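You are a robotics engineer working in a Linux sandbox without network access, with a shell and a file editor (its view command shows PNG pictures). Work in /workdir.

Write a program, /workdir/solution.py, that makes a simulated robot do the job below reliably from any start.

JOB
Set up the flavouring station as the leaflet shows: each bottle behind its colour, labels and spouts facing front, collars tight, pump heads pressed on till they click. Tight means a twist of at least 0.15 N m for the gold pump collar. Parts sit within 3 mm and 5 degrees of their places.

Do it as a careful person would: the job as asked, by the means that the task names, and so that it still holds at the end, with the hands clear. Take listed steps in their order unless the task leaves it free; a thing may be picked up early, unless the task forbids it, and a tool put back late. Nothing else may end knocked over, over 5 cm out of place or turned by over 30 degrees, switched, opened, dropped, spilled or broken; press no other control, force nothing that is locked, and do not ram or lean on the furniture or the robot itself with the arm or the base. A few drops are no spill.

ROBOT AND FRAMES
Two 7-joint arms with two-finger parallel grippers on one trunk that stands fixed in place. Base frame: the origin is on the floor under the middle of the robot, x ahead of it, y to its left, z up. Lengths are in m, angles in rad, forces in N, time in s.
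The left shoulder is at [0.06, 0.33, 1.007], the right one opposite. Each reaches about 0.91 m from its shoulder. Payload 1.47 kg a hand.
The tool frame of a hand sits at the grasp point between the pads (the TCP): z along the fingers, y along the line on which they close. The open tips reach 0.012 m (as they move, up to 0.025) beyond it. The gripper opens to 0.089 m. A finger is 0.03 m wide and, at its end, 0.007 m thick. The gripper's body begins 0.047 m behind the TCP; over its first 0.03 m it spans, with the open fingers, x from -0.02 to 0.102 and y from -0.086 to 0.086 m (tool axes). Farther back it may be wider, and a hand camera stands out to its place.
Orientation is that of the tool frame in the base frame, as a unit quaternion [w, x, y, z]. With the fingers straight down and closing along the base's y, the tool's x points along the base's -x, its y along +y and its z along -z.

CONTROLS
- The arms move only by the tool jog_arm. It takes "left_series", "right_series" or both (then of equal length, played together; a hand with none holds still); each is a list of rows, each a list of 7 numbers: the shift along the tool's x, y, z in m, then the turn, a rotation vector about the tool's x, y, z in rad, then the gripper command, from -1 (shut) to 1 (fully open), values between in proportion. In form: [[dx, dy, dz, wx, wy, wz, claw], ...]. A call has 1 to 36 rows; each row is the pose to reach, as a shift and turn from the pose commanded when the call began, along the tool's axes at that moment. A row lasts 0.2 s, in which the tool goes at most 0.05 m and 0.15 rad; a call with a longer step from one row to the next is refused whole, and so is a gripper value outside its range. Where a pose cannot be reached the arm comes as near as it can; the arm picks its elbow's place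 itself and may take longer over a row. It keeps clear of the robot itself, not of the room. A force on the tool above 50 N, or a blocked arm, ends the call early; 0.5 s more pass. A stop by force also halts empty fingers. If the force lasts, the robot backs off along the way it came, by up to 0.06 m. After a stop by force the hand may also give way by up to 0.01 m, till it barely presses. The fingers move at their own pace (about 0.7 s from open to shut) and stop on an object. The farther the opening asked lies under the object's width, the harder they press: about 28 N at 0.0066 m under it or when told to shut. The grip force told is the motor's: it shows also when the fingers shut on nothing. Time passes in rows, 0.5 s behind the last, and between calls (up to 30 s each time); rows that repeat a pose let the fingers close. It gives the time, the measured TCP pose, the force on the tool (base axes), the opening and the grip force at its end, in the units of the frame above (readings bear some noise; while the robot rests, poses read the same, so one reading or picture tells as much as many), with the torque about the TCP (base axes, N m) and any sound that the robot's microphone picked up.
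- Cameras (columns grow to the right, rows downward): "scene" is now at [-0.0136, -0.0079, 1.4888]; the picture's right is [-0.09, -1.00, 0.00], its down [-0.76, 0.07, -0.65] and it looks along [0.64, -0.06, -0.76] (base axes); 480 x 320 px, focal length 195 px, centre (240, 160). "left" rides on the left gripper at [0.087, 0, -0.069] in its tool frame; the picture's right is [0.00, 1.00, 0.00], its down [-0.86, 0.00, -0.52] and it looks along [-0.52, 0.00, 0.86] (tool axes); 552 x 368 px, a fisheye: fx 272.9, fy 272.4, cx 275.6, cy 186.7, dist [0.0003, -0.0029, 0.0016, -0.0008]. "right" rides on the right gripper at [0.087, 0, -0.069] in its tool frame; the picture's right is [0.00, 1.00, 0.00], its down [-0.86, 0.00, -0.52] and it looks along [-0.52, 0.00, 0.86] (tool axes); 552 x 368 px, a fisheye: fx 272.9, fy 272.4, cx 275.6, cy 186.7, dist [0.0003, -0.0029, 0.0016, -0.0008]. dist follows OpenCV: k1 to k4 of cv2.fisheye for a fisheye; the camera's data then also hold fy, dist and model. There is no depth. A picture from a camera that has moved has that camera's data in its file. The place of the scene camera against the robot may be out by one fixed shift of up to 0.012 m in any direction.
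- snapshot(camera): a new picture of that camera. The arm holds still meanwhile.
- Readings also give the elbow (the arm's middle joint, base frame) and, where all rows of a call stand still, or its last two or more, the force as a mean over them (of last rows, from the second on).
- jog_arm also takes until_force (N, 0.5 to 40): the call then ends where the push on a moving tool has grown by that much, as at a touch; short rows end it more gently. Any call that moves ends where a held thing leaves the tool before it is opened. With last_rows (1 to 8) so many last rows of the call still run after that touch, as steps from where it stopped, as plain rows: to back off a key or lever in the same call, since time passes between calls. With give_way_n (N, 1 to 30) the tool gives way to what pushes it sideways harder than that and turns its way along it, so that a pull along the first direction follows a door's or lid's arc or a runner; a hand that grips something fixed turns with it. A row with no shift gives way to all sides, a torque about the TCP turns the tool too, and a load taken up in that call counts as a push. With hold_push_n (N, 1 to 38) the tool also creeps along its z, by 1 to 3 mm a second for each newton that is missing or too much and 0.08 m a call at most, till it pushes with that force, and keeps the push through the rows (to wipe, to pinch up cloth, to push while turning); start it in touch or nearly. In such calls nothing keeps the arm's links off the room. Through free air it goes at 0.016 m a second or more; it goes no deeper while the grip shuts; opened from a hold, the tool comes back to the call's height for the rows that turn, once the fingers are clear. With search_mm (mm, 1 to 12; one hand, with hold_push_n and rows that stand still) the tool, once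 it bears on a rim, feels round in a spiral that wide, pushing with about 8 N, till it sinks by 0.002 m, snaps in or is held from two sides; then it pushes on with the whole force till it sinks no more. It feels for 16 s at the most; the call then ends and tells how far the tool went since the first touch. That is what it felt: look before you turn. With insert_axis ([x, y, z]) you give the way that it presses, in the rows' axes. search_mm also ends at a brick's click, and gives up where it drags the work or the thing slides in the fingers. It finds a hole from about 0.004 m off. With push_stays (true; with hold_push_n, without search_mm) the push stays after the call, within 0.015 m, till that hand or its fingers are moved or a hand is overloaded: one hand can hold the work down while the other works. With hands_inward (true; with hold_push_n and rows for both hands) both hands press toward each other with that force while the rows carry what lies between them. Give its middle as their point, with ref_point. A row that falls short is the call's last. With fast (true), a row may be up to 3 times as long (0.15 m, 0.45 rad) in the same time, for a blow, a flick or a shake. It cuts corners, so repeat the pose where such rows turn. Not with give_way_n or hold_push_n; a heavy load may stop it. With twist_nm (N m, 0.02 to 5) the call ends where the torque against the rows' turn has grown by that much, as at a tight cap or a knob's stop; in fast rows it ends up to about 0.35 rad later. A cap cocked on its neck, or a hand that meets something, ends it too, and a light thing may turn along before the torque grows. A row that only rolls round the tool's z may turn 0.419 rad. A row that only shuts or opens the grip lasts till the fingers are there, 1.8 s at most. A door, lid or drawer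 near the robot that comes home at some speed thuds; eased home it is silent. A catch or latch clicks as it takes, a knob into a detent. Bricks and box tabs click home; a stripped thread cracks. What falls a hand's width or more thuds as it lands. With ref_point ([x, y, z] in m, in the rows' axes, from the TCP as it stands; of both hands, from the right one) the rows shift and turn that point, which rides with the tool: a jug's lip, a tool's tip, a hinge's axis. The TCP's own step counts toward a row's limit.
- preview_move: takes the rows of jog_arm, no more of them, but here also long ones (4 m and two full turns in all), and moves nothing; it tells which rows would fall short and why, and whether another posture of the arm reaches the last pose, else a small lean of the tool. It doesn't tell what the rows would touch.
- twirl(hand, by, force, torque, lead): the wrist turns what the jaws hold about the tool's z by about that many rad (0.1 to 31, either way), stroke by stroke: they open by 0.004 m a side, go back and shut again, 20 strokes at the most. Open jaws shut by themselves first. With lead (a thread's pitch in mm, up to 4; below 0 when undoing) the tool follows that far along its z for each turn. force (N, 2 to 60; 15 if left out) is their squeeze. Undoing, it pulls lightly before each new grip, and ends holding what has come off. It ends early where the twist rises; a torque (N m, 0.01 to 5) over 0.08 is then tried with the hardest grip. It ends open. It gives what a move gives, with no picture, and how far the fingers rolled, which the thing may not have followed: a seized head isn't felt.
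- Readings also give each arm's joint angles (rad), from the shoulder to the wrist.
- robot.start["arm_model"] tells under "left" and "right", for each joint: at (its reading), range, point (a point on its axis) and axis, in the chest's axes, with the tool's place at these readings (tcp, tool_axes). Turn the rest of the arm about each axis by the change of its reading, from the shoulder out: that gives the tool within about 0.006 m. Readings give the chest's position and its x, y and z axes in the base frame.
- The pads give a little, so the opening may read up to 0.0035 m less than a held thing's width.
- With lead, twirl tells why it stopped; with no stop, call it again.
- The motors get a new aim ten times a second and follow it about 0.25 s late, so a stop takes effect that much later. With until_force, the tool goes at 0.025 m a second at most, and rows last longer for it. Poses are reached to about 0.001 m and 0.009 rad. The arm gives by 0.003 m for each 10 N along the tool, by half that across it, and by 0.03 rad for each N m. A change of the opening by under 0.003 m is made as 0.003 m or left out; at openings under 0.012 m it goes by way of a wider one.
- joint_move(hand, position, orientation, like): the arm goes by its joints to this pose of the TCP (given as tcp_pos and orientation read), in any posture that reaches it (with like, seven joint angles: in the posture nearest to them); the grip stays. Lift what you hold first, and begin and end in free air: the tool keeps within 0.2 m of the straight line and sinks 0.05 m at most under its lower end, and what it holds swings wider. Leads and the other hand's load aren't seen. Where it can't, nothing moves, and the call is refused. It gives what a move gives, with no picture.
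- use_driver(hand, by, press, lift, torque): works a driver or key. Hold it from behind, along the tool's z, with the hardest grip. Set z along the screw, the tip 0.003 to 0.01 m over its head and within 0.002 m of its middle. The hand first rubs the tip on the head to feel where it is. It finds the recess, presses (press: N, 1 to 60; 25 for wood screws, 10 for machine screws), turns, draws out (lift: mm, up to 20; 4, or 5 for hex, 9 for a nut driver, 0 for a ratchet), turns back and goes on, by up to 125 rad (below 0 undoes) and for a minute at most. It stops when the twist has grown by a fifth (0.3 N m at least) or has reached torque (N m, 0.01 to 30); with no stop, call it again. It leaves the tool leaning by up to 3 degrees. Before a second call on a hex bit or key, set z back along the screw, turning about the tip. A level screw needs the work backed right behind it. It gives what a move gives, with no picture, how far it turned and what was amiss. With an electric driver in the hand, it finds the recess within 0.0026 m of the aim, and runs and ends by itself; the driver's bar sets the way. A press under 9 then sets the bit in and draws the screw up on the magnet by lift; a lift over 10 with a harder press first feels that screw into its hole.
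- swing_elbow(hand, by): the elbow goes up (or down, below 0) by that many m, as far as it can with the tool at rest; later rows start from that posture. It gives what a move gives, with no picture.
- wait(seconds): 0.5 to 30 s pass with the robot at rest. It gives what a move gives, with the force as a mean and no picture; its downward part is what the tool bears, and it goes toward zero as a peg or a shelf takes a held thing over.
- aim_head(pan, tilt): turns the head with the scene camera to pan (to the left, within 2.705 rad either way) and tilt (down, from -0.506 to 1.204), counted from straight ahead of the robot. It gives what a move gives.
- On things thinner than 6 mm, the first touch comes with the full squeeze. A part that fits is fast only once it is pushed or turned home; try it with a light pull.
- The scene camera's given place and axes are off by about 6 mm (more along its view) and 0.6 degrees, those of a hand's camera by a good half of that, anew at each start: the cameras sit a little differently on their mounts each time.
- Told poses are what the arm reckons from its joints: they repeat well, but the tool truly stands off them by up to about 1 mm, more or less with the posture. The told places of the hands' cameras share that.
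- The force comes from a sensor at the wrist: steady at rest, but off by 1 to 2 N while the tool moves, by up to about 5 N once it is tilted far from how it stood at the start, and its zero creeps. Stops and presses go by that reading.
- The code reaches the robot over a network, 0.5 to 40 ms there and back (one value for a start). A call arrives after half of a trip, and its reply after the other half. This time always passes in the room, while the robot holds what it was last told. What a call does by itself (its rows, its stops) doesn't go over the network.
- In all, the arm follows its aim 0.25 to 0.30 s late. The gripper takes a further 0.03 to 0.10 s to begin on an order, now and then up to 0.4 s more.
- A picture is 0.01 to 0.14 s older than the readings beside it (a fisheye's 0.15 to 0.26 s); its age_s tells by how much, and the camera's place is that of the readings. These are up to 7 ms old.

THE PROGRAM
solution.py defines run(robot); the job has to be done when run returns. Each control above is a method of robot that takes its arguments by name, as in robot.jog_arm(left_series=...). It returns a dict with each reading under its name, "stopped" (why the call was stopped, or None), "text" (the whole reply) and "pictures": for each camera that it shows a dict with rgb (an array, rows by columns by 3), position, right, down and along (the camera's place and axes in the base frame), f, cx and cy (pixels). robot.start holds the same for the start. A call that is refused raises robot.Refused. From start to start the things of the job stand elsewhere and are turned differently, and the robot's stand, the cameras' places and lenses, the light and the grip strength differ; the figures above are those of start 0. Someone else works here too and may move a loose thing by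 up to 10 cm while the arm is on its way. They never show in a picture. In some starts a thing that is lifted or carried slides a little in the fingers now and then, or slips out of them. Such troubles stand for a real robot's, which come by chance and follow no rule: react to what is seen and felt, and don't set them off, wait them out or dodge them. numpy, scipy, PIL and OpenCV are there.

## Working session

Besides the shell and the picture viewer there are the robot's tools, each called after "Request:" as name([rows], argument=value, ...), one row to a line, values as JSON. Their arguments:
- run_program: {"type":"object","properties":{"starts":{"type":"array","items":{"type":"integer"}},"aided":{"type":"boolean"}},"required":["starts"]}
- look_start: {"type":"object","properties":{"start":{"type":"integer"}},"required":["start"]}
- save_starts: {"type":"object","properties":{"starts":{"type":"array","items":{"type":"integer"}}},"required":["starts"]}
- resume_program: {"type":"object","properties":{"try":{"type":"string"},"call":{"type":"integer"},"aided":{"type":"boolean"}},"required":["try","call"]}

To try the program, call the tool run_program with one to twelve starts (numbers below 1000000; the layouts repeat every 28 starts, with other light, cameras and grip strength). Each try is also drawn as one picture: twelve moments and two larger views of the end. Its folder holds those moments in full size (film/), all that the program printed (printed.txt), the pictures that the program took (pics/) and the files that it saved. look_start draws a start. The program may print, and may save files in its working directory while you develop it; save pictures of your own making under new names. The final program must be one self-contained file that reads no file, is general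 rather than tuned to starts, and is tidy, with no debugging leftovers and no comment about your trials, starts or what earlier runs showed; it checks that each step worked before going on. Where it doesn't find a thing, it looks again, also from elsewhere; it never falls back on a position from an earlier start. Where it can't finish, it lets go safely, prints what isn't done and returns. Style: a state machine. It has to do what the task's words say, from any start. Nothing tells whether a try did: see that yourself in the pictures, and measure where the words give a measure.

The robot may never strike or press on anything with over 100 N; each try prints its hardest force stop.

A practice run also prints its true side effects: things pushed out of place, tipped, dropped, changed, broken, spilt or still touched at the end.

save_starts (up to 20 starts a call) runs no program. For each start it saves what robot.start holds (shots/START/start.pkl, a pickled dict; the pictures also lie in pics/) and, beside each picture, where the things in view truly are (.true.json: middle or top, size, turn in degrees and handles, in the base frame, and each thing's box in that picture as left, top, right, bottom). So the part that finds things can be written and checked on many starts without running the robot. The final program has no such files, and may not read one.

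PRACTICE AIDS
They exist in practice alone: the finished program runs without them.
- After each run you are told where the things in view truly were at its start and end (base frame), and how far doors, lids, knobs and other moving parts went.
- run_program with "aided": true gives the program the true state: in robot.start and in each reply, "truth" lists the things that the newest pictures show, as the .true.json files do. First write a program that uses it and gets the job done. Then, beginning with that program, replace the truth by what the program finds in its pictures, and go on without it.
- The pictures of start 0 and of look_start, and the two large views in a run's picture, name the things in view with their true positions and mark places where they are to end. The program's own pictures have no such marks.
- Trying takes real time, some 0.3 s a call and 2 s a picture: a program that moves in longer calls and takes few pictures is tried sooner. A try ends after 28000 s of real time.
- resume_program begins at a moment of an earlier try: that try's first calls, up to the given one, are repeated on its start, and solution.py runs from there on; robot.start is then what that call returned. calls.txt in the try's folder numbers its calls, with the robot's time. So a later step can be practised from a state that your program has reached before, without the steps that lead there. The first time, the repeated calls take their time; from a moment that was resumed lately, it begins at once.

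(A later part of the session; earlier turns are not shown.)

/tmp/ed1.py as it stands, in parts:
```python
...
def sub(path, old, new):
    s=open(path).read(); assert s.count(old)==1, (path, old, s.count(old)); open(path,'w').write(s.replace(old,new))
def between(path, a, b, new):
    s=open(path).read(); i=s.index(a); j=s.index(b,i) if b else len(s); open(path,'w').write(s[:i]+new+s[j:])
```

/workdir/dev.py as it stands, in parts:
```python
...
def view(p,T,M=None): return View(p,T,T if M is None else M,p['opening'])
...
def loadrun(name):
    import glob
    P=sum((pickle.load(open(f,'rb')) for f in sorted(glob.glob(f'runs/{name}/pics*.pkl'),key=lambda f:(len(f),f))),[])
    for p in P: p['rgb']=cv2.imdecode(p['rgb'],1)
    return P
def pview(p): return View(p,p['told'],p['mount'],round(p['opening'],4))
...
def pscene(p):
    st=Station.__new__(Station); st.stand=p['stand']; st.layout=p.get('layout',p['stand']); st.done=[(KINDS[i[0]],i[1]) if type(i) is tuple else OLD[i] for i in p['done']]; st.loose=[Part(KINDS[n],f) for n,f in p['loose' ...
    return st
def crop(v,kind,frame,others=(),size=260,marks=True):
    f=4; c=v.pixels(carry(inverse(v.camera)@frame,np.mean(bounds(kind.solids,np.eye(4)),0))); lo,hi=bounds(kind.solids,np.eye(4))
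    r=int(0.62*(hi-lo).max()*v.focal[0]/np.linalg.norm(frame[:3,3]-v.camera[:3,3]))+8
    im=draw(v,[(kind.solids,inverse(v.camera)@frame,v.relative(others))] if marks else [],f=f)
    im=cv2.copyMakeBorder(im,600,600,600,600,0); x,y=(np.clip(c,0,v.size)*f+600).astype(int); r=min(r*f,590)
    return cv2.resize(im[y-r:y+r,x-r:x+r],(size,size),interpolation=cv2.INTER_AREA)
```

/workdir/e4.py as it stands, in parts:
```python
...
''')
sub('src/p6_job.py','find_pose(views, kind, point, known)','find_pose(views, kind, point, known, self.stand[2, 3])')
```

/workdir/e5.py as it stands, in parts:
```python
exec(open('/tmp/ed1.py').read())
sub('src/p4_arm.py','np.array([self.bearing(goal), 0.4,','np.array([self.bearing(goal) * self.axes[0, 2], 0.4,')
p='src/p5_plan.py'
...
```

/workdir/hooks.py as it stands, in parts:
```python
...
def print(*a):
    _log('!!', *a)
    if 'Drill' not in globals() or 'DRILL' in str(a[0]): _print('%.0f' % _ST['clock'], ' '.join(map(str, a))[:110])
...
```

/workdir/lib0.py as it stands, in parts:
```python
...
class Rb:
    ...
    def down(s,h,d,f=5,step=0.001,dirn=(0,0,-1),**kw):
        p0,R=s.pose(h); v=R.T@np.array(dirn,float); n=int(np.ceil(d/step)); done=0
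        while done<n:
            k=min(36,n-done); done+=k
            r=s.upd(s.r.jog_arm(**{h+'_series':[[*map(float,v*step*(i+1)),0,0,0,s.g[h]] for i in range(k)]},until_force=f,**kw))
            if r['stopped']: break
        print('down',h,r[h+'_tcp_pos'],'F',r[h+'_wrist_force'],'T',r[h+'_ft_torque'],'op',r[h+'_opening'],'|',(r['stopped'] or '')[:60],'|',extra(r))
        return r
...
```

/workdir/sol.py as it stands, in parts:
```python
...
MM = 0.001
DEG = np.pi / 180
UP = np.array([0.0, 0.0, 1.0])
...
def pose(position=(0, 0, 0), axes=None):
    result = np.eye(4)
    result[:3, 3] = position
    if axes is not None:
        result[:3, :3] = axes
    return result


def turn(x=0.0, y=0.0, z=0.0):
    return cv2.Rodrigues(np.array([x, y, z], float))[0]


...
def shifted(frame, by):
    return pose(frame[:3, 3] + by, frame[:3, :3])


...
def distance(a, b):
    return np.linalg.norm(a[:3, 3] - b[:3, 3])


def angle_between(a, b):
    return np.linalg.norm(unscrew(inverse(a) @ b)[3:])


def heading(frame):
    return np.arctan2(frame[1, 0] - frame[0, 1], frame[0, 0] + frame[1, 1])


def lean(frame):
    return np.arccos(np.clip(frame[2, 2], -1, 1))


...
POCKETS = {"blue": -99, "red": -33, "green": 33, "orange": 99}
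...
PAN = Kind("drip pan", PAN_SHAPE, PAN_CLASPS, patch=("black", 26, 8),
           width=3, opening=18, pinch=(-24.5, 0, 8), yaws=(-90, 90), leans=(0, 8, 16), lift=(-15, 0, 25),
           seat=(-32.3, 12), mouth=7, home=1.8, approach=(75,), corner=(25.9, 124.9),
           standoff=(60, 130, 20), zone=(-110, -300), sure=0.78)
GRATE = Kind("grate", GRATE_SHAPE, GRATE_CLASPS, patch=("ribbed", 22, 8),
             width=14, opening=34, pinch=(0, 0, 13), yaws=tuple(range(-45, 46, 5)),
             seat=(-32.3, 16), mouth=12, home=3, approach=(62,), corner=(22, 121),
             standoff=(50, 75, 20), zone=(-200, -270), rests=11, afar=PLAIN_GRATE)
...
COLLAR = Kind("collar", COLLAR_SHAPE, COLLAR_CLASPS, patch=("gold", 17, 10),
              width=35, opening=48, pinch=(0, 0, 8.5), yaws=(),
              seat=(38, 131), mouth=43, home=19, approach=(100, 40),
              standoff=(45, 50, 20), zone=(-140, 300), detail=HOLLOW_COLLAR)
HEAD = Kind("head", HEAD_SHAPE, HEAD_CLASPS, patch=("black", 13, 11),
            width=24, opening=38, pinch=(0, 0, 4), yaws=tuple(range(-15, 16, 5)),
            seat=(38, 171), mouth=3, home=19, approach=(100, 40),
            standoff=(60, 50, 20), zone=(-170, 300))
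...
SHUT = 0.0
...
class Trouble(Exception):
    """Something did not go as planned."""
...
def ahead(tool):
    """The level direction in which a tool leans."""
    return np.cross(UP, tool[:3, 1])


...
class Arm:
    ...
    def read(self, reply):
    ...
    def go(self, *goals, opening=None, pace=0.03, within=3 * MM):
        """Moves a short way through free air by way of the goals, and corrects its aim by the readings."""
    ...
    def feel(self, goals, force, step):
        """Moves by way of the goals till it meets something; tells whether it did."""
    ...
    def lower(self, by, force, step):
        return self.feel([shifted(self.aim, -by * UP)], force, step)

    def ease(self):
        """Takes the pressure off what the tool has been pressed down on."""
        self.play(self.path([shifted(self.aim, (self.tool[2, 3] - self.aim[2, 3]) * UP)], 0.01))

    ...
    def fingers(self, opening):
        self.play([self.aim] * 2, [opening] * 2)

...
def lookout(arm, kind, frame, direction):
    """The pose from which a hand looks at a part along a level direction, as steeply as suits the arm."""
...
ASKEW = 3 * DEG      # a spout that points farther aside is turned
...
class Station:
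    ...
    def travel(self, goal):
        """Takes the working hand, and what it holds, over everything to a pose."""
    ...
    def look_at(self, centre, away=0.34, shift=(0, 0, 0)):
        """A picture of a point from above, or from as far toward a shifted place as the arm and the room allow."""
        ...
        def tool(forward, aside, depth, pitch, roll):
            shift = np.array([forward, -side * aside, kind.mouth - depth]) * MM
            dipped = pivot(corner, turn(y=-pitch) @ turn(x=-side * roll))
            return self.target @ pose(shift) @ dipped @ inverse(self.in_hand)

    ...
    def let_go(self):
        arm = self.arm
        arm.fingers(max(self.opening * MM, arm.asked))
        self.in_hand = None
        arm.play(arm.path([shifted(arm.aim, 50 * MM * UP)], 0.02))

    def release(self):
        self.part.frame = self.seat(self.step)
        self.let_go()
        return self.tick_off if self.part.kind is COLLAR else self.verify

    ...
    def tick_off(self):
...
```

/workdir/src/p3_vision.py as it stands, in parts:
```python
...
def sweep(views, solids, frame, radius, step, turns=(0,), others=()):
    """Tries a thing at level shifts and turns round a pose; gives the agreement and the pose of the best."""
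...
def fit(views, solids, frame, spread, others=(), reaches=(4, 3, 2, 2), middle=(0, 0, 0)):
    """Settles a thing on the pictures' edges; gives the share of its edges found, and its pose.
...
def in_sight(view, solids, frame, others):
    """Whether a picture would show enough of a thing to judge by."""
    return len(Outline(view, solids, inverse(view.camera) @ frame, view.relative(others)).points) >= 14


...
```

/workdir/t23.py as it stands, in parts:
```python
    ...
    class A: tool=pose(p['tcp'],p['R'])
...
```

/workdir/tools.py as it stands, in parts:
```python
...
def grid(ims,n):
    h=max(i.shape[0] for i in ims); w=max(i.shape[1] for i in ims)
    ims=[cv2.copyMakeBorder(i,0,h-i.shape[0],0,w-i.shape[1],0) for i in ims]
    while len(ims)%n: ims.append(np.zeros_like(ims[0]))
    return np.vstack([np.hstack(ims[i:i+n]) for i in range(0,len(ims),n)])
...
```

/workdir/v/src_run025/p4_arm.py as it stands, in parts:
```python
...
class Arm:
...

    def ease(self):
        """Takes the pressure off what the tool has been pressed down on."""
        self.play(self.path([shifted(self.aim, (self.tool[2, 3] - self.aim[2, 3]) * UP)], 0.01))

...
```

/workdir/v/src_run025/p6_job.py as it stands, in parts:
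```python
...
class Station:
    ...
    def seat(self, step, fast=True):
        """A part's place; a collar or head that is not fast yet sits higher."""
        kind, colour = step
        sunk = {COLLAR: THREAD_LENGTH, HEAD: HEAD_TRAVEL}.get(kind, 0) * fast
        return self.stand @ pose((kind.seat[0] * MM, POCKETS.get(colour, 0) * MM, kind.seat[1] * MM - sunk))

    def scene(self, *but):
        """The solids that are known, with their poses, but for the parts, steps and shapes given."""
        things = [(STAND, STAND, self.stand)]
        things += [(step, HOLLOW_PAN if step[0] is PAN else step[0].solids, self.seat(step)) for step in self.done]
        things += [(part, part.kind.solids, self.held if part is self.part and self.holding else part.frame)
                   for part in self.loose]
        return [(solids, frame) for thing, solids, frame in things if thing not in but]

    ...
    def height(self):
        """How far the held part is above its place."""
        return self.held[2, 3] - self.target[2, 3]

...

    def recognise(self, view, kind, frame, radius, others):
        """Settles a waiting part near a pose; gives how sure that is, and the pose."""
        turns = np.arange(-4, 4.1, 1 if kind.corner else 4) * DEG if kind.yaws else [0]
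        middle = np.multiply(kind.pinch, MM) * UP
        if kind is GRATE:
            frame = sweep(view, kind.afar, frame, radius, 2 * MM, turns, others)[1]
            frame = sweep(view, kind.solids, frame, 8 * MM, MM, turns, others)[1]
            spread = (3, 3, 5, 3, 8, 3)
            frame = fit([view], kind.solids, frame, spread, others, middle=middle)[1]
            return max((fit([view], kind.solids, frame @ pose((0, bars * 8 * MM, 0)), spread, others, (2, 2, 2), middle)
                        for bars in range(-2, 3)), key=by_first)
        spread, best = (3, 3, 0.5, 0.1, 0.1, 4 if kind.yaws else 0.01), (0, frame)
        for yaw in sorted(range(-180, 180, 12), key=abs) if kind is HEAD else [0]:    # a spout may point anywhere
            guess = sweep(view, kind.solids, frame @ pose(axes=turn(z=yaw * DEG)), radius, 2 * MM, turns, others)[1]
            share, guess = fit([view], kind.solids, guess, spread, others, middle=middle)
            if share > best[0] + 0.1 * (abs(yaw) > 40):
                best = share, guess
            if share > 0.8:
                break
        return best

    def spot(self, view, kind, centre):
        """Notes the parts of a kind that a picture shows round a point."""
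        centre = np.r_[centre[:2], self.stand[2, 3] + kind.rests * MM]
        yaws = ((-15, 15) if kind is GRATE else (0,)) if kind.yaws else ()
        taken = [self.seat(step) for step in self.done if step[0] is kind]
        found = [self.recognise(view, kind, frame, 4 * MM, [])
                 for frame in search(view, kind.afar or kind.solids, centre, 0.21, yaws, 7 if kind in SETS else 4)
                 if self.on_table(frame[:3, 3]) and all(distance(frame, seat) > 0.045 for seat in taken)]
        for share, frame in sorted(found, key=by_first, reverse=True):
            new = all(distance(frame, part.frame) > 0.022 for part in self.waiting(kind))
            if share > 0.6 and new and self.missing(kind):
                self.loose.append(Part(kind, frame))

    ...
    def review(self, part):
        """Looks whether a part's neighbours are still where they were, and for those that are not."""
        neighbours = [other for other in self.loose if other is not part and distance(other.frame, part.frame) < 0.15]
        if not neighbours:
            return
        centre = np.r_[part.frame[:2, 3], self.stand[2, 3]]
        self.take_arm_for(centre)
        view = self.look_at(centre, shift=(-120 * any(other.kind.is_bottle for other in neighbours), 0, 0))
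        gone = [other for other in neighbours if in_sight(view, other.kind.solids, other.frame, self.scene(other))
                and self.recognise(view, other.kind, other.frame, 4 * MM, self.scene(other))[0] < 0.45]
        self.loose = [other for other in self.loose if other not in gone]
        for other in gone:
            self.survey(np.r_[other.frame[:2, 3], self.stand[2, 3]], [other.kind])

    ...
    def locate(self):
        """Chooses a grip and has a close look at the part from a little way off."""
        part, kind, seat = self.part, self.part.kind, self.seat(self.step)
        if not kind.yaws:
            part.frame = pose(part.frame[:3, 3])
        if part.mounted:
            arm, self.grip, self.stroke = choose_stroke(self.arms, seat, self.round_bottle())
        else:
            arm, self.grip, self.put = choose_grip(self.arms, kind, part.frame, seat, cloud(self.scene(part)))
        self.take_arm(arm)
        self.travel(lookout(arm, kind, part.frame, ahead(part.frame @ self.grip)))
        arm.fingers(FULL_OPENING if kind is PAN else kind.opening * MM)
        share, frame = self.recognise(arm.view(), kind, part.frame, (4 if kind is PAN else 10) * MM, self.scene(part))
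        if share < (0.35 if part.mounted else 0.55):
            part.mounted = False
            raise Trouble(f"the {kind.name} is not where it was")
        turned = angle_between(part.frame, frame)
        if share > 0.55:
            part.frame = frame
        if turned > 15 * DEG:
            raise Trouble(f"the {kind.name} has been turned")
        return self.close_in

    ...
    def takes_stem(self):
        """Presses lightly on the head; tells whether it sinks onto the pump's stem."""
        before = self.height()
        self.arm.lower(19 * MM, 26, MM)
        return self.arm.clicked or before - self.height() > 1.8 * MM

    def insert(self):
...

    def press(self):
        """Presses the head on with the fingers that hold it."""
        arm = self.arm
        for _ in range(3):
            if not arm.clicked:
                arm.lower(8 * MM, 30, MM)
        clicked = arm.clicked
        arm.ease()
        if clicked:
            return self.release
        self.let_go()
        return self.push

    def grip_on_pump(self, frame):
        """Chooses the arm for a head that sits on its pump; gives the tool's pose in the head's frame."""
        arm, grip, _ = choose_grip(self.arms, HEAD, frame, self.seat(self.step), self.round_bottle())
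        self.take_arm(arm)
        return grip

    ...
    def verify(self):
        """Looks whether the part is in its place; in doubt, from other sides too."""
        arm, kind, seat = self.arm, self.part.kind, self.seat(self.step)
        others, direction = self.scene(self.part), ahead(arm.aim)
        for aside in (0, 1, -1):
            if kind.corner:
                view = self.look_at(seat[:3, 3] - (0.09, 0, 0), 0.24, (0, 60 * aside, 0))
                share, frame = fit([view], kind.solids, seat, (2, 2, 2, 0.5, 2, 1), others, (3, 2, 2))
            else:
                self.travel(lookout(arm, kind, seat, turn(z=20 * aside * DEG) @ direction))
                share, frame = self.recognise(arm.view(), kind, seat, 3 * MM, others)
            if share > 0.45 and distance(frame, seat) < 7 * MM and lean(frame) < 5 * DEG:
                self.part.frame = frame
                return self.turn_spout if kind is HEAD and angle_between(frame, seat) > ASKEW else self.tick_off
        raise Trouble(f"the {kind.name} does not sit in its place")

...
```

```bash
cd /workdir && python3 - <<'EOF'
exec(open('/tmp/ed1.py').read())
p='src/p6_job.py'
between(p,'    def recognise(self','    def spot(self','''    def recognise(self, views, kind, frame, radius, others):
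        """Settles an upright part near a pose; gives how sure that is, and the pose."""
        turns = np.arange(-4, 4.1, 1 if kind.corner else 2 if kind is HEAD else 4) * DEG if kind.yaws else [0]
        middle = np.multiply(kind.pinch, MM) * UP
        if kind is GRATE:
            frame = sweep(views, kind.afar, frame, radius, 2 * MM, turns, others)[1]
            frame = sweep(views, kind.solids, frame, 8 * MM, MM, turns, others)[1]
            spread = (3, 3, 5, 3, 8, 3)
            frame = fit(views, kind.solids, frame, spread, others, middle=middle)[1]
            return max((fit(views, kind.solids, frame @ pose((0, bars * 8 * MM, 0)), spread, others, (2, 2, 2), middle)
                        for bars in range(-2, 3)), key=by_first)
        spread, best = (3, 3, 0.5, 0.1, 0.1, 4 if kind.yaws else 0.01), (0, frame)
        for yaw in sorted(range(-180, 180, 12), key=abs) if kind is HEAD else [0]:    # a spout may point anywhere
            guess = sweep(views, kind.solids, frame @ pose(axes=turn(z=yaw * DEG)), radius, 2 * MM, turns, others)[1]
            share, guess = fit(views, kind.solids, guess, spread, others, middle=middle)
            if share > best[0] + 0.1 * (abs(yaw) > 40):
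                best = share, guess
            if share > 0.8:
                break
        return best

''')
sub(p,'self.recognise(view, kind, frame, 4 * MM, [])','self.recognise([view], kind, frame, 4 * MM, [])')
sub(p,'self.recognise(view, other.kind','self.recognise([view], other.kind')
sub(p,'''        share, frame = self.recognise(arm.view(), kind, part.frame, (4 if kind is PAN else 10) * MM, self.scene(part))
''','''        radius = (4 if kind is PAN else 10) * MM
        share, frame = self.recognise([arm.view()], kind, part.frame, radius, self.scene(part))
''')
sub(p,'self.recognise(arm.view(), kind, seat, 3 * MM, others)','self.recognise([arm.view()], kind, seat, 3 * MM, others)')
EOF
./build.sh; cat > a16.py <<'EOF'
from dev import *
import glob,sys,time
def scan(V,frame,radius,others,step=12,tstep=2):
    out=[]
    for yaw in sorted(range(-180,180,step),key=abs):
        a,g=sweep(V,HEAD.solids,frame@pose(axes=turn(z=yaw*DEG)),radius,2*MM,np.arange(-4,4.1,tstep)*DEG,others)
        sh,F=fit(V,HEAD.solids,g,(3,3,.5,.1,.1,4),others,middle=4*MM*UP); out.append((a,sh,heading(F)/DEG))
    return np.array(out)
for run in sys.argv[1:]:
    P=loadrun(run); A=[p for p in P if p['step'] is None and p['tag']=='look_twice']
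    for p,q in zip(A[::2],A[1::2]):
        st=pscene(p); V=[pview(p),pview(q)]; c=min(POCKETS,key=lambda c:np.linalg.norm(st.seat((HEAD,c))[:3,3]-p['note'])); seat=st.seat((HEAD,c))
        t=time.time(); o=scan(V,seat,3*MM,st.scene((HEAD,c))); ok=np.abs(o[:,2])<6; m=(o[:,0]+o[:,1])/2
        f=lambda k:'%.2f/%.2f'%(k[ok].max(initial=0),k[~ok].max())
        print(run[-3:],c[0],'agree',f(o[:,0]),'share',f(o[:,1]),'mean',f(m),'yaw %.1f %.1f'%(o[o[:,1].argmax(),2],o[m.argmax(),2]),'%.0fs'%(time.time()-t),flush=True)
EOF
(OMP_NUM_THREADS=1 python3 a16.py 023_start12{4,5,6,7,8,9} > /tmp/o1 &  OMP_NUM_THREADS=1 python3 a16.py 023_start13{0,1,2,3,4,5} > /tmp/o2; wait); cat /tmp/o1 /tmp/o2
```

```text
124 o agree 0.73/0.62 share 0.73/0.59 mean 0.73/0.58 yaw -1.1 -1.1 3s
124 g agree 0.62/0.53 share 0.60/0.49 mean 0.61/0.50 yaw 0.6 0.6 3s
124 r agree 0.67/0.60 share 0.62/0.54 mean 0.65/0.55 yaw -0.2 -0.2 3s
124 b agree 0.78/0.70 share 0.71/0.62 mean 0.74/0.65 yaw 2.1 2.1 2s
125 o agree 0.75/0.55 share 0.75/0.56 mean 0.75/0.54 yaw 0.7 0.7 2s
125 g agree 0.70/0.57 share 0.66/0.56 mean 0.68/0.56 yaw -0.1 -0.1 3s
125 r agree 0.68/0.58 share 0.60/0.58 mean 0.64/0.57 yaw 0.2 0.2 3s
125 b agree 0.83/0.68 share 0.87/0.66 mean 0.85/0.65 yaw 1.0 1.0 3s
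126 o agree 0.79/0.61 share 0.70/0.61 mean 0.74/0.60 yaw -0.5 -0.5 3s
126 g agree 0.77/0.63 share 0.73/0.63 mean 0.75/0.63 yaw 2.2 2.3 3s
126 r agree 0.83/0.71 share 0.80/0.63 mean 0.81/0.66 yaw 0.9 0.9 3s
126 b agree 0.89/0.66 share 0.86/0.66 mean 0.87/0.66 yaw -0.6 -0.6 3s
127 o agree 0.77/0.60 share 0.68/0.61 mean 0.72/0.59 yaw -0.6 -0.6 2s
127 g agree 0.86/0.69 share 0.79/0.65 mean 0.82/0.64 yaw 0.4 0.4 3s
127 r agree 0.82/0.66 share 0.72/0.62 mean 0.77/0.63 yaw -0.3 -0.3 3s
127 b agree 0.87/0.71 share 0.79/0.61 mean 0.83/0.66 yaw -0.1 -0.1 2s
128 o agree 0.77/0.58 share 0.70/0.56 mean 0.73/0.56 yaw -0.4 -0.4 2s
128 g agree 0.82/0.62 share 0.78/0.54 mean 0.80/0.58 yaw 0.5 0.5 3s
128 r agree 0.85/0.68 share 0.79/0.61 mean 0.82/0.64 yaw -0.8 -0.8 2s
128 b agree 0.82/0.63 share 0.77/0.58 mean 0.79/0.60 yaw -0.3 -0.3 2s
129 o agree 0.76/0.62 share 0.63/0.58 mean 0.70/0.59 yaw -0.3 -0.3 2s
129 g agree 0.74/0.59 share 0.66/0.58 mean 0.70/0.58 yaw 0.4 0.4 2s
129 r agree 0.62/0.59 share 0.64/0.58 mean 0.63/0.57 yaw 1.7 1.7 2s
129 b agree 0.67/0.56 share 0.62/0.54 mean 0.65/0.54 yaw 0.3 0.3 2s
130 o agree 0.75/0.61 share 0.63/0.59 mean 0.69/0.58 yaw -0.3 -0.3 3s
130 g agree 0.71/0.63 share 0.68/0.60 mean 0.65/0.58 yaw 1.1 -2.7 3s
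130 r agree 0.70/0.64 share 0.63/0.60 mean 0.66/0.60 yaw 5.9 5.9 3s
130 b agree 0.79/0.64 share 0.86/0.60 mean 0.82/0.62 yaw 0.9 0.9 3s
131 o agree 0.77/0.59 share 0.68/0.55 mean 0.72/0.55 yaw -1.1 -1.1 2s
131 g agree 0.75/0.64 share 0.68/0.59 mean 0.72/0.61 yaw -1.5 -1.5 3s
131 r agree 0.80/0.69 share 0.77/0.61 mean 0.78/0.64 yaw -0.7 -0.7 3s
131 b agree 0.77/0.68 share 0.78/0.64 mean 0.78/0.65 yaw -2.9 -2.9 3s
132 o agree 0.72/0.60 share 0.68/0.56 mean 0.70/0.57 yaw -0.7 -0.7 2s
132 g agree 0.77/0.62 share 0.64/0.54 mean 0.70/0.58 yaw -0.2 -0.2 3s
132 r agree 0.81/0.64 share 0.81/0.60 mean 0.81/0.61 yaw -0.0 -0.0 2s
132 b agree 0.82/0.63 share 0.80/0.59 mean 0.81/0.59 yaw 0.1 0.1 2s
133 o agree 0.82/0.63 share 0.78/0.57 mean 0.80/0.59 yaw -0.9 -0.9 2s
133 g agree 0.77/0.65 share 0.73/0.60 mean 0.75/0.62 yaw -0.1 -0.1 2s
133 r agree 0.81/0.68 share 0.81/0.62 mean 0.81/0.65 yaw 1.1 1.1 2s
133 b agree 0.82/0.66 share 0.80/0.65 mean 0.81/0.64 yaw -0.5 -0.5 2s
134 o agree 0.73/0.59 share 0.56/0.55 mean 0.64/0.56 yaw -0.3 -0.3 3s
134 g agree 0.68/0.64 share 0.64/0.58 mean 0.66/0.58 yaw -0.5 -0.5 3s
134 r agree 0.84/0.71 share 0.81/0.62 mean 0.83/0.64 yaw -0.1 -0.1 3s
134 b agree 0.87/0.66 share 0.85/0.64 mean 0.86/0.65 yaw 0.0 0.0 3s
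135 o agree 0.77/0.61 share 0.66/0.58 mean 0.71/0.59 yaw -0.5 -0.5 2s
135 g agree 0.71/0.58 share 0.66/0.55 mean 0.68/0.55 yaw 0.1 0.1 3s
135 r agree 0.76/0.60 share 0.64/0.59 mean 0.70/0.58 yaw 0.1 0.1 3s
135 b agree 0.89/0.73 share 0.85/0.66 mean 0.87/0.68 yaw 1.2 1.2 2s
```

```bash
cd /workdir && cat > a17.py <<'EOF'
from dev import *
ims=[]
for run,col in (('023_start130','red'),('023_start130','green'),('023_start131','blue')):
    P=loadrun(run); A=[p for p in P if p['step'] is None and p['tag']=='look_twice']
    for p,q in zip(A[::2],A[1::2]):
        st=pscene(p); V=[pview(p),pview(q)]; c=min(POCKETS,key=lambda c:np.linalg.norm(st.seat((HEAD,c))[:3,3]-p['note'])); seat=st.seat((HEAD,c))
        if c!=col: continue
        o=st.scene((HEAD,c)); a,g=sweep(V,HEAD.solids,seat,3*MM,MM,np.arange(-10,10.1,1)*DEG,o); sh,F=st.recognise(V,HEAD,seat,3*MM,o)
        print(run,c,'sweep %.2f yaw %.1f'%(a,heading(g)/DEG),(g-seat)[:2,3]*1e3,'fit %.2f %.1f'%(sh,heading(F)/DEG),(F-seat)[:3,3]*1e3)
        ims+=[crop(v,HEAD,f,o,380) for v in V for f in (g,F)]
cv2.imwrite('v/a.png',grid(ims,4))
EOF
OMP_NUM_THREADS=1 python3 a17.py; grep -h "dz" runs/023_start13[01]/printed.txt
```

```text
023_start130 red sweep 0.66 yaw 4.9 [0. 1.] fit 0.63 5.9 [-0.85  0.71  0.07]
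023_start130 green sweep 0.68 yaw 0.9 [0. 0.] fit 0.68 1.1 [-0.7  -0.54 -0.05]
023_start131 blue sweep 0.76 yaw -3.6 [0. 1.] fit 0.78 -2.9 [-1.08  1.64  0.8 ]
1766 o 0.64 dz +1.3 yaw -0.4 | g 0.70 dz +1.5 yaw +0.9 | r 0.62 dz +1.6 yaw +1.6 | b 0.84 dz +2.2 yaw +0.9
1884 o 0.71 dz +1.4 yaw -2.1 | g 0.73 dz +2.6 yaw -1.5 | r 0.76 dz +2.4 yaw -0.5 | b 0.79 dz +1.6 yaw -2.6
```

View /workdir/v/a.png

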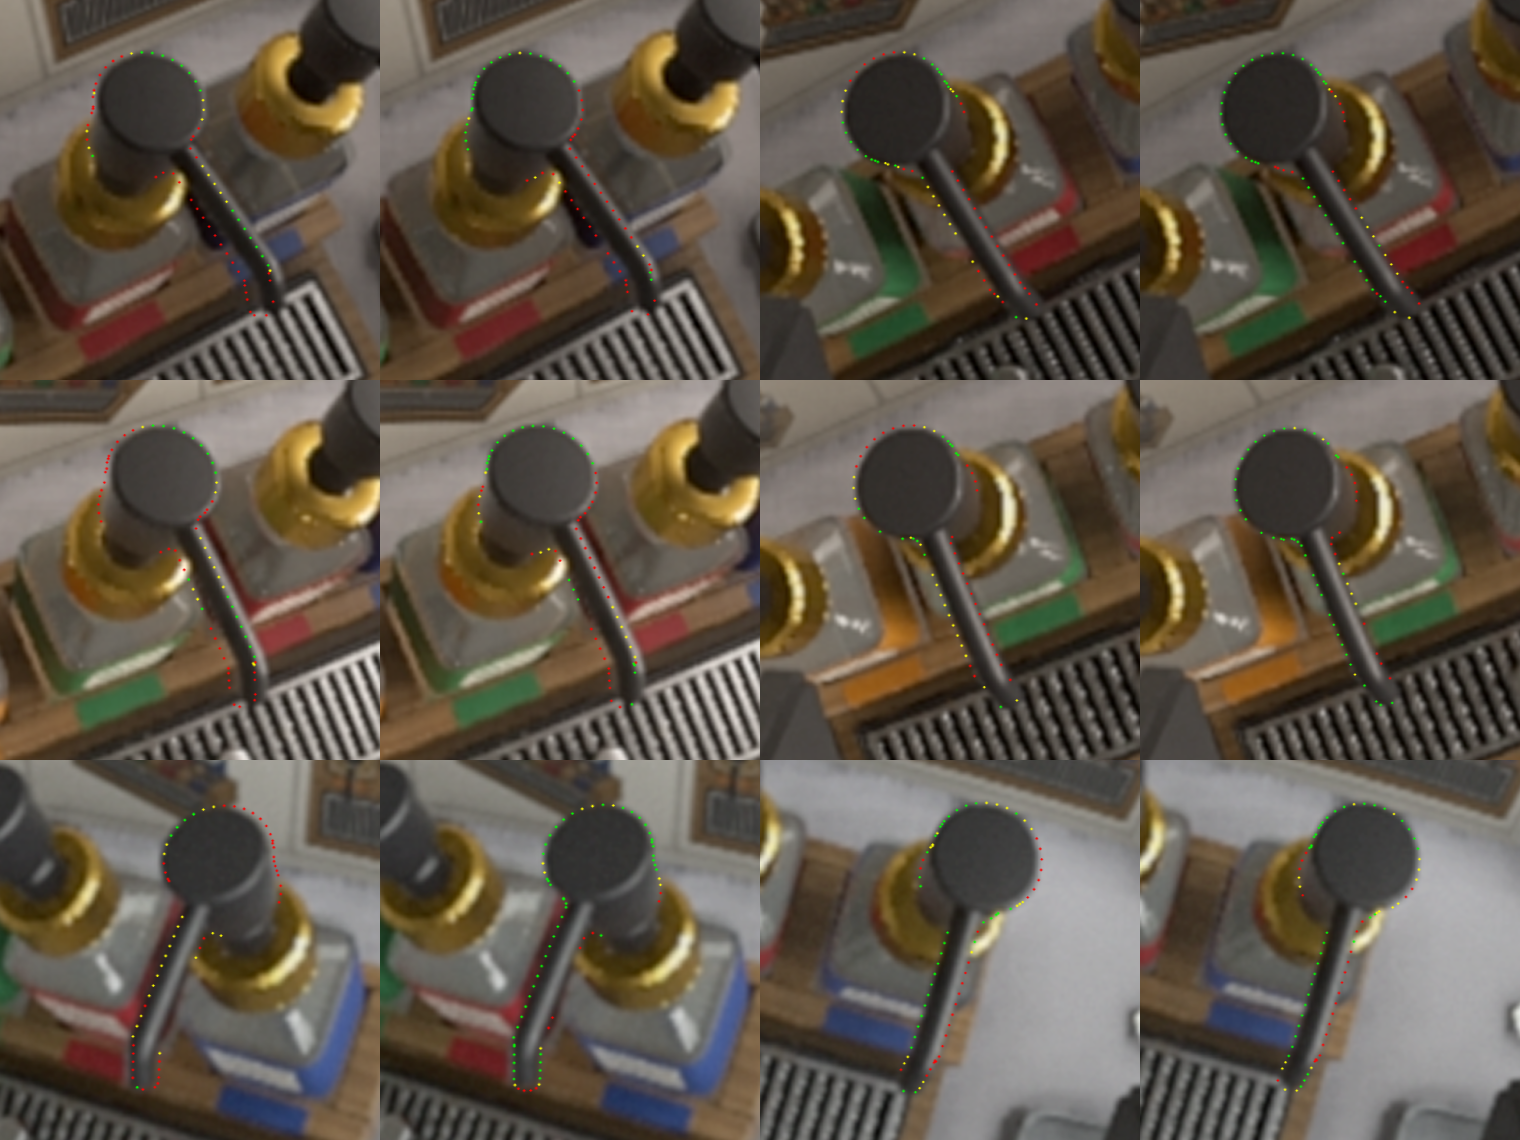

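```bash
cd /workdir && cat runs/023_start130/printed.txt; ls runs/023_start130 runs/023_start130/film; awk '/^CHOOSE \(.head., .red/{f=1} /^CHOOSE \(.head., .green/{f=0} f' runs/023_start130/log.txt | sed 's/left joints allow.*//; s/right joints allow.*//; s/ J \[[^]]*\]//' | grep -v "join" | cut -c1-130 | head -70
```

```text
161 tuck: the drip pan does not go into its place
1668 close_in: the head has been moved
1766 o 0.64 dz +1.3 yaw -0.4 | g 0.70 dz +1.5 yaw +0.9 | r 0.62 dz +1.6 yaw +1.6 | b 0.84 dz +2.2 yaw +0.9
done 18 of 18 clock 1770.6
runs/023_start130:
calls.txt
film
film.png
log.txt
pics
pics0.pkl
pics1.pkl
printed.txt
solution.py

runs/023_start130/film:
00_0s.png
01_46s.png
02_96s.png
03_172s.png
04_271s.png
05_418s.png
06_607s.png
07_757s.png
08_932s.png
09_1211s.png
10_1495s.png
11_1771s.png
CHOOSE ('head', 'red')
LOCATE ('head', 'red')
  #999 1572.4 jog_ l n=2  [440.8 342.4 840.9] F [-0.5  0.1  0. ] T -0.01 -0.06 -0.02 op 38.4   
  #1000 1573.2 jog_ l n=1  [440.7 342.4 840.9] F [-0.4  0.2  0.1] T -0.01 -0.04 -0.02 op 38.4   
  #1001 pic 84
  share 0.83
  part head - left tilt 15 yaw -10
CLOSE_IN ('head', 'red')
  #1003 1575.1 jog_ l n=1  [485.8 333.6 816.1] F [-0.6  0.3  0. ] T -0.04 -0.08 -0.02 op 38.4   
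  #1004 pic 85
  share 0.83
  seen -
GRASP ('head', 'red')
  #1005 1576.3 jog_ l n=3  [486.  333.8 811.9] F [-0.6  0.4  0. ] T -0.04 -0.07 -0.02 op 38.4   
  #1006 1578.3 jog_ l n=7 {'until_force': 6} [486.3 334.  786.2] F [-0.7  0.3 -0.1] T -0.03 -0.08 -0.02 op 38.4   
  #1007 1579.7 jog_ l n=2  [486.3 333.9 786.2] F [-0.7  0.3  0.2] T -0.03 -0.08 -0.01 op 23.9   
  #1008 1581.4 jog_ l n=6  [486.1 333.7 811.6] F [-0.8  0.4 -0.1] T -0.04 -0.10 -0.03 op 23.9   
BRING ('head', 'red')
  #1014 1588.2 jog_ l n=1  [576.6  22.5 980.5] F [-0.7  0.4  0. ] T -0.04 -0.09 -0.03 op 23.9   
  #1015 pic 86
  share 0.95
  carried -
  #1017 1590.1 jog_ l n=1  [635.9  22.7 970.3] F [-0.5  0.4  0. ] T -0.04 -0.06 -0.03 op 23.9   
  #1018 pic 87
  share 0.91
  target [-0.6  0.8  8. ] -
INSERT ('head', 'red')
  #1019 1592.1 jog_ l n=7  [675.4  23.4 980.2] F [-0.6  0.3  0.1] T -0.03 -0.06 -0.02 op 23.9   
  #1020 1596.8 jog_ l n=23 {'until_force': 3.5} [675.4  23.  954.8] F [-0.9  0.3  0.6] T -0.03 -0.04 -0.02 op 23.9 stopped in row 
TAKES_STEM ('head', 'red')
  #1021 1601.3 jog_ l n=20 {'until_force': 26} [677.5  22.6 951.5] F [-3.6  1.9 16.6] T 0.02 -0.05 0.00 op 23.9   
  takes True height -1.4
  height -1.4
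PRESS ('head', 'red')
  #1022 1603.5 jog_ l n=8 {'until_force': 30} [678.4  22.2 950.1] F [-4.8  3.  23.2] T 0.06 -0.01 -0.02 op 23.5   
  #1023 1605.7 jog_ l n=8 {'until_force': 30} [679.1  22.1 944.6] F [-4.9  3.6 25.2] T 0.06 -0.07 -0.01 op 23.5  snap 
  #1024 1607.2 jog_ l n=5  [675.7  23.2 944.2] F [-0.1 -0.2  0.5] T -0.10 -0.19 -0.04 op 23.5   
RELEASE ('head', 'red')
  #1025 1608.4 jog_ l n=2  [675.8  23.1 944.2] F [-0.7  0.3  0.1] T -0.03 -0.09 -0.01 op 38.4   
  #1026 1609.9 jog_ l n=5  [675.4  23.2 995. ] F [-0.6  0.3  0. ] T -0.04 -0.08 -0.03 op 38.4   
```

```bash
cd /workdir && cat > a18.py <<'EOF'
from dev import *
import sys
for run in sys.argv[1:]:
    P=loadrun(run); A=[p for p in P if p['step'] is None and p['tag']=='look_twice']; st=pscene(A[0]); V=[pview(p) for p in A]; out=[]
    for c in POCKETS:
        seat=st.seat((HEAD,c)); o=st.scene((HEAD,c))
        W=[v for v in V if in_sight(v,HEAD.solids,seat,o)]
        R=sorted([fit(W,HEAD.solids,seat@pose(axes=turn(z=a*DEG)),(1.5,1.5,2,1,1,4),o,(3,2,2,2),middle=15*MM*UP) for a in (-8,-4,0,4,8)],key=by_first,reverse=True)
        sh,F=R[0]; out.append('%s n%d %.2f %+.1f (%+.1f) dz%+.1f'%(c[0],len(W),sh,heading(F)/DEG,heading(R[1][1])/DEG,(F-seat)[2,3]*1e3))
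    print(run[-3:],' | '.join(out),flush=True)
EOF
(OMP_NUM_THREADS=1 python3 a18.py 023_start12{4,5,6,7,8,9} > /tmp/o1 &  OMP_NUM_THREADS=1 python3 a18.py 023_start13{0,1,2,3,4,5} > /tmp/o2; wait); cat /tmp/o1 /tmp/o2
```

```text
124 b n8 0.71 +2.0 (+2.2) dz+0.8 | r n8 0.67 +0.4 (+0.4) dz+0.8 | g n8 0.70 +0.6 (+0.6) dz+0.6 | o n8 0.80 -1.3 (-1.3) dz+0.9
125 b n8 0.83 +1.2 (+1.2) dz+0.3 | r n8 0.75 +0.9 (+0.9) dz+0.5 | g n8 0.77 +0.4 (+0.4) dz+0.6 | o n8 0.87 +0.7 (+0.7) dz+0.7
126 b n8 0.78 -0.6 (-0.6) dz+0.8 | r n8 0.76 +1.4 (+1.4) dz+0.6 | g n8 0.75 +2.2 (+2.3) dz+0.4 | o n8 0.85 +0.6 (+0.6) dz+0.3
127 b n8 0.76 +0.0 (+0.0) dz+0.8 | r n8 0.71 -0.3 (-0.2) dz+0.6 | g n8 0.75 +0.3 (+0.9) dz+0.6 | o n8 0.85 -0.2 (-0.5) dz+0.2
128 b n8 0.79 -0.5 (-0.4) dz+0.9 | r n8 0.72 -0.7 (-0.7) dz+1.1 | g n8 0.77 +0.5 (+0.5) dz+1.1 | o n8 0.81 +0.0 (+0.0) dz+1.3
129 b n8 0.64 +0.8 (+0.7) dz+2.1 | r n8 0.61 +3.1 (+3.2) dz+0.6 | g n8 0.66 +1.2 (+1.3) dz+0.4 | o n8 0.75 +0.6 (+0.3) dz+0.9
130 b n8 0.75 +1.6 (+0.7) dz-0.1 | r n8 0.65 +7.0 (+6.9) dz+0.5 | g n8 0.73 +2.3 (+2.2) dz+0.5 | o n8 0.82 +0.4 (+0.4) dz+0.3
131 b n8 0.69 -2.7 (-2.7) dz+0.6 | r n8 0.70 -0.5 (-0.5) dz+0.7 | g n8 0.74 -1.8 (-1.9) dz+1.2 | o n8 0.81 -1.0 (-1.1) dz+1.0
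132 b n8 0.77 +0.5 (+0.5) dz+0.1 | r n8 0.64 +0.4 (-0.3) dz-0.2 | g n8 0.71 +0.2 (+0.3) dz-0.4 | o n8 0.80 -1.0 (-1.0) dz-0.2
133 b n8 0.80 -0.5 (-0.5) dz+0.6 | r n8 0.73 +1.1 (+1.1) dz+0.4 | g n8 0.78 +0.2 (+0.2) dz+0.3 | o n8 0.83 +0.3 (-0.2) dz+0.2
134 b n8 0.80 +0.1 (+0.0) dz+1.2 | r n8 0.72 -0.1 (-0.1) dz+1.1 | g n8 0.77 -0.2 (-0.2) dz+1.0 | o n8 0.83 +0.2 (+0.2) dz+0.9
135 b n8 0.80 +1.4 (+1.2) dz+1.1 | r n8 0.66 +0.5 (+0.4) dz+1.0 | g n8 0.76 +0.3 (+0.3) dz+0.8 | o n8 0.83 -0.9 (-0.9) dz+0.8
```

View /workdir/runs/023_start130/film/11_1771s.png

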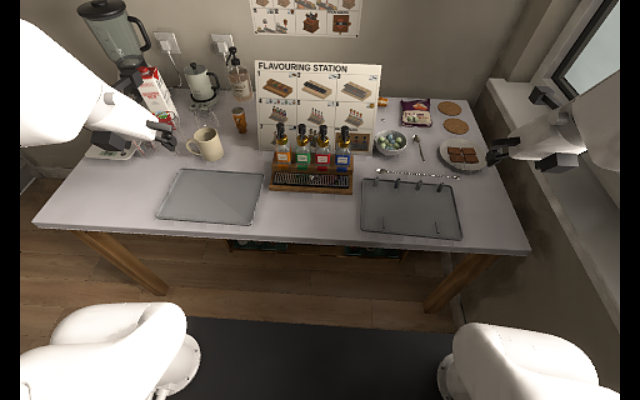

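```bash
cd /workdir
python3 - <<'EOF'
exec(open('/tmp/ed1.py').read())
p='src/p6_job.py'
between(p,'    def release(self):','    def tick_off(self):','''    def release(self):
        self.part.frame = self.seat(self.step)
        self.let_go()
        return {COLLAR: self.tick_off, HEAD: self.check_spout}.get(self.part.kind, self.verify)

    def glance(self, frame, direction, aside):
        """A close picture of the part at a pose, from some degrees aside of a level direction."""
        self.travel(lookout(self.arm, self.part.kind, frame, turn(z=aside * DEG) @ direction))
        return self.arm.view()

    def verify(self):
        """Looks whether the part is in its place; in doubt, from other sides too."""
        kind, seat = self.part.kind, self.seat(self.step)
        others, direction = self.scene(self.part), ahead(self.arm.aim)
        for side in (0, 1, -1):
            if kind.corner:
                view = self.look_at(seat[:3, 3] - (0.09, 0, 0), 0.24, (0, 60 * side, 0))
                share, frame = fit([view], kind.solids, seat, (2, 2, 2, 0.5, 2, 1), others, (3, 2, 2))
            else:
                share, frame = self.recognise([self.glance(seat, direction, 20 * side)], kind, seat, 3 * MM, others)
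            if share > 0.45 and distance(frame, seat) < 7 * MM and lean(frame) < 5 * DEG:
                return self.tick_off
        raise Trouble(f"the {kind.name} does not sit in its place")

    def check_spout(self):
        """Looks from three sides whether a head sits on its pump with its spout to the front."""
        seat = self.seat(self.step)
        views = [self.glance(seat, seat[:3, 0], aside * self.arm.side) for aside in (-25, 0, 25)]
        share, frame = self.recognise(views, HEAD, seat, 3 * MM, self.scene(self.part))
        if share < 0.45:
            raise Trouble("the head does not sit in its place")
        self.part.frame = frame
        return self.turn_spout if angle_between(frame, seat) > ASKEW else self.tick_off

''')
EOF
./build.sh && sed -n 255,270p runs/025_start5/calls.txt | cut -c1-120; (OMP_NUM_THREADS=1 python3 a18.py 022_start112 2>&1 | tail -1)
(cat sol.py; cat <<'EOF'
np.set_printoptions(precision=1, suppress=True)
VARIANT = 'comp'
def run(robot):
    arm = Arm.__new__(Arm); arm.robot, arm.name, arm.side = robot, 'left', 1; arm.read(robot.start); arm.aim, arm.asked = arm.tool, 0.038
    def show(t): print(t, arm.tool[:3, 3] * 1e3, arm.force, arm.clicked)
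    arm.fingers(SHUT); arm.go(pose((0.7306, 0.0054, 0.985), arm.aim[:3, :3]), within=MM)
    arm.lower(28 * MM, 3.5, 1.5 * MM); show('touch'); spot, idle = arm.tool[:3, 3], arm.force
    for _ in range(6):
        if arm.clicked: break
        side = ((spot - arm.tool[:3, 3]) + (arm.force - idle) * MM) * (1, 1, 0)
        arm.feel([shifted(arm.aim, side - 6 * MM * UP)], 30, MM); show('push')
    arm.ease(); arm.go(shifted(arm.aim, 30 * MM * UP))
EOF
) > solution.py
```

```text
255 396.0 s jog_arm
256 396.1 s snapshot
257 398.1 s jog_arm
258 399.1 s jog_arm
259 400.1 s jog_arm
260 404.9 s jog_arm
261 409.2 s jog_arm
262 410.6 s jog_arm
263 411.8 s jog_arm
264 413.4 s jog_arm
265 414.8 s joint_move
266 416.1 s jog_arm
267 417.3 s jog_arm
268 420.9 s jog_arm
269 423.4 s jog_arm
270 426.2 s jog_arm
IndexError: list index out of range
```

Request:
resume_program(try="025_start5", call=265)

```text
start 5: the program ran to its end; ended at 431 s after 9 calls; force stops 0; side effects: none; picture: runs/026_start5/film.png
truly, at the start (base frame, m): oak syrup stand middle [0.69, 0.105, 0.773], turned -90.0 degrees; square caramel bottle middle [0.667, 0.524, 0.816], turned -90.0 degrees; square mint bottle middle [0.667, 0.448, 0.816], turned -90.0 degrees; square cherry bottle middle [0.667, 0.372, 0.816], turned -90.0 degrees; square blueberry bottle middle [0.667, 0.296, 0.816], turned -90.0 degrees; dip tube pump middle [0.674, -0.097, 0.829], turned -90.0 degrees; dip tube pump middle [0.674, -0.167, 0.829], turned -90.0 degrees; dip tube pump middle [0.673, -0.237, 0.829], turned -90.0 degrees; dip tube pump middle [0.673, -0.307, 0.829], turned -90.0 degrees; black drip pan middle [0.604, -0.202, 0.762], turned -90.0 degrees; steel drip grate middle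 [0.526, -0.201, 0.773], turned -90.0 degrees; gold pump collar middle [0.595, 0.524, 0.764], turned -90.0 degrees; gold pump collar middle [0.595, 0.448, 0.764], turned -90.0 degrees; gold pump collar middle [0.595, 0.372, 0.764], turned -90.0 degrees; gold pump collar middle [0.595, 0.296, 0.764], turned -90.0 degrees; black pump head middle [0.528, 0.524, 0.765], turned -90.0 degrees
truly, at the end (base frame, m): oak syrup stand middle [0.69, 0.105, 0.773], turned -90.0 degrees; square caramel bottle middle [0.667, 0.524, 0.816], turned -90.0 degrees; square mint bottle middle [0.667, 0.448, 0.816], turned -90.0 degrees; square cherry bottle middle [0.667, 0.372, 0.816], turned -90.0 degrees; square blueberry bottle middle [0.728, 0.005, 0.824], turned -90.0 degrees; dip tube pump middle [0.728, 0.006, 0.849], turned -87.0 degrees; dip tube pump middle [0.674, -0.167, 0.829], turned -90.0 degrees; dip tube pump middle [0.673, -0.237, 0.829], turned -90.0 degrees; dip tube pump middle [0.673, -0.307, 0.829], turned -90.0 degrees; black drip pan middle [0.604, -0.202, 0.762], turned -90.0 degrees; steel drip grate middle [0.526, -0.201, 0.773], turned -90.0 degrees; gold pump collar middle [0.595, 0.524, 0.764], turned -90.0 degrees; gold pump collar middle [0.595, 0.448, 0.764], turned -90.0 degrees; gold pump collar middle [0.728, 0.005, 0.882], turned -128.0 degrees; gold pump collar middle [0.595, 0.296, 0.764], turned -90.0 degrees; black pump head middle [0.707, 0.006, 0.925], turned -90.0 degrees
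touch [730.3   5.1 969.1] [-0.3  0.5  0.6] False
push [730.4   5.2 969. ] [-1.1  0.7  6.1] False
push [730.5   5.  969. ] [-0.8  0.7 11.3] False
push [730.5   4.7 968.7] [-0.3  1.1 16.3] False
push [730.1   5.  964.4] [-1.6  0.7 17.7] True
```

```bash
cd /workdir && python3 - <<'EOF'
exec(open('/tmp/ed1.py').read())
p='src/p6_job.py'
sub('src/p4_arm.py','''    def ease(self):''','''    def bear_down(self, steps):
        """Presses down harder step by step, steering against the sideways push that would cock a push fit.
        Tells whether there was a click."""
        spot, idle = self.tool[:3, 3], self.force
        for _ in range(steps):
            if not self.clicked:
                aside = (spot - self.tool[:3, 3] + (self.force - idle) * MM) * (1, 1, 0)
                self.feel([shifted(self.aim, aside - 6.3 * MM * UP)], 30, MM)
        return self.clicked

    def ease(self):''')
sub(p,'''        self.arm.lower(19 * MM, 26, MM)
        return self.arm.clicked or before - self.height() > 1.8 * MM
''','''        return self.arm.bear_down(3) or before - self.height() > 1.8 * MM
''')
between(p,'    def press(self):','    def grip_on_pump','''    def press(self):
        """Presses the head on with the fingers that hold it."""
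        clicked = self.arm.bear_down(4)
        self.arm.ease()
        if clicked:
            return self.release
        self.let_go()
        return self.push

''')
sub(p,'''        for _ in range(6):
            if not arm.clicked and arm.force[2] < 45:
                arm.lower(10 * MM, 30, MM)
        home = arm.clicked or arm.tool[2, 3] < down[2, 3] + 2 * MM
''','''        home = arm.bear_down(7) or arm.tool[2, 3] < down[2, 3] + 2 * MM
''')
EOF
sed -n '/    def push(self)/,/    def let_go/p' src/p6_job.py; grep -n "def ease" -A4 src/p4_arm.py
```

```text
    def push(self):
        """Presses on the top of a head with shut fingers, till it clicks or is found to be down."""
        seat = self.seat(self.step)
        axes, arm = (seat @ self.grip_on_pump(seat))[:3, :3], self.arm
        top = np.r_[self.target[:2, 3], seat[2, 3] + HEAD_HEIGHT]
        down = pose(top, axes) @ pose((14.5 * MM, 0, 2.1 * MM - finger_tip(SHUT)))
        self.travel(shifted(down, 35 * MM * UP))
        arm.fingers(SHUT)
        arm.go(shifted(down, 22 * MM * UP), within=MM)
        if not arm.lower(28 * MM, 3.5, 1.5 * MM):
            self.part.mounted = False
            raise Trouble("the head is not on the pump")
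        home = arm.bear_down(7) or arm.tool[2, 3] < down[2, 3] + 2 * MM
        arm.ease()
        arm.go(shifted(arm.aim, 30 * MM * UP))
        if not home:
            raise Trouble("the head does not click")
        return self.release

    def turn_spout(self):
        """Takes a head that has clicked and turns it on its stem till the spout faces front."""
        frame = self.part.frame
        self.setbacks += 1
        self.clasp(frame @ self.grip_on_pump(frame))
        self.arm.go(pivot(frame[:3, 3], turn(z=heading(self.stand) - heading(frame))) @ self.arm.aim)
        return self.release

    def let_go(self):
245:    def ease(self):
246-        """Takes the pressure off what the tool has been pressed down on."""
247-        self.play(self.path([shifted(self.aim, (self.tool[2, 3] - self.aim[2, 3]) * UP)], 0.01))
248-
249-    def rest(self):
```

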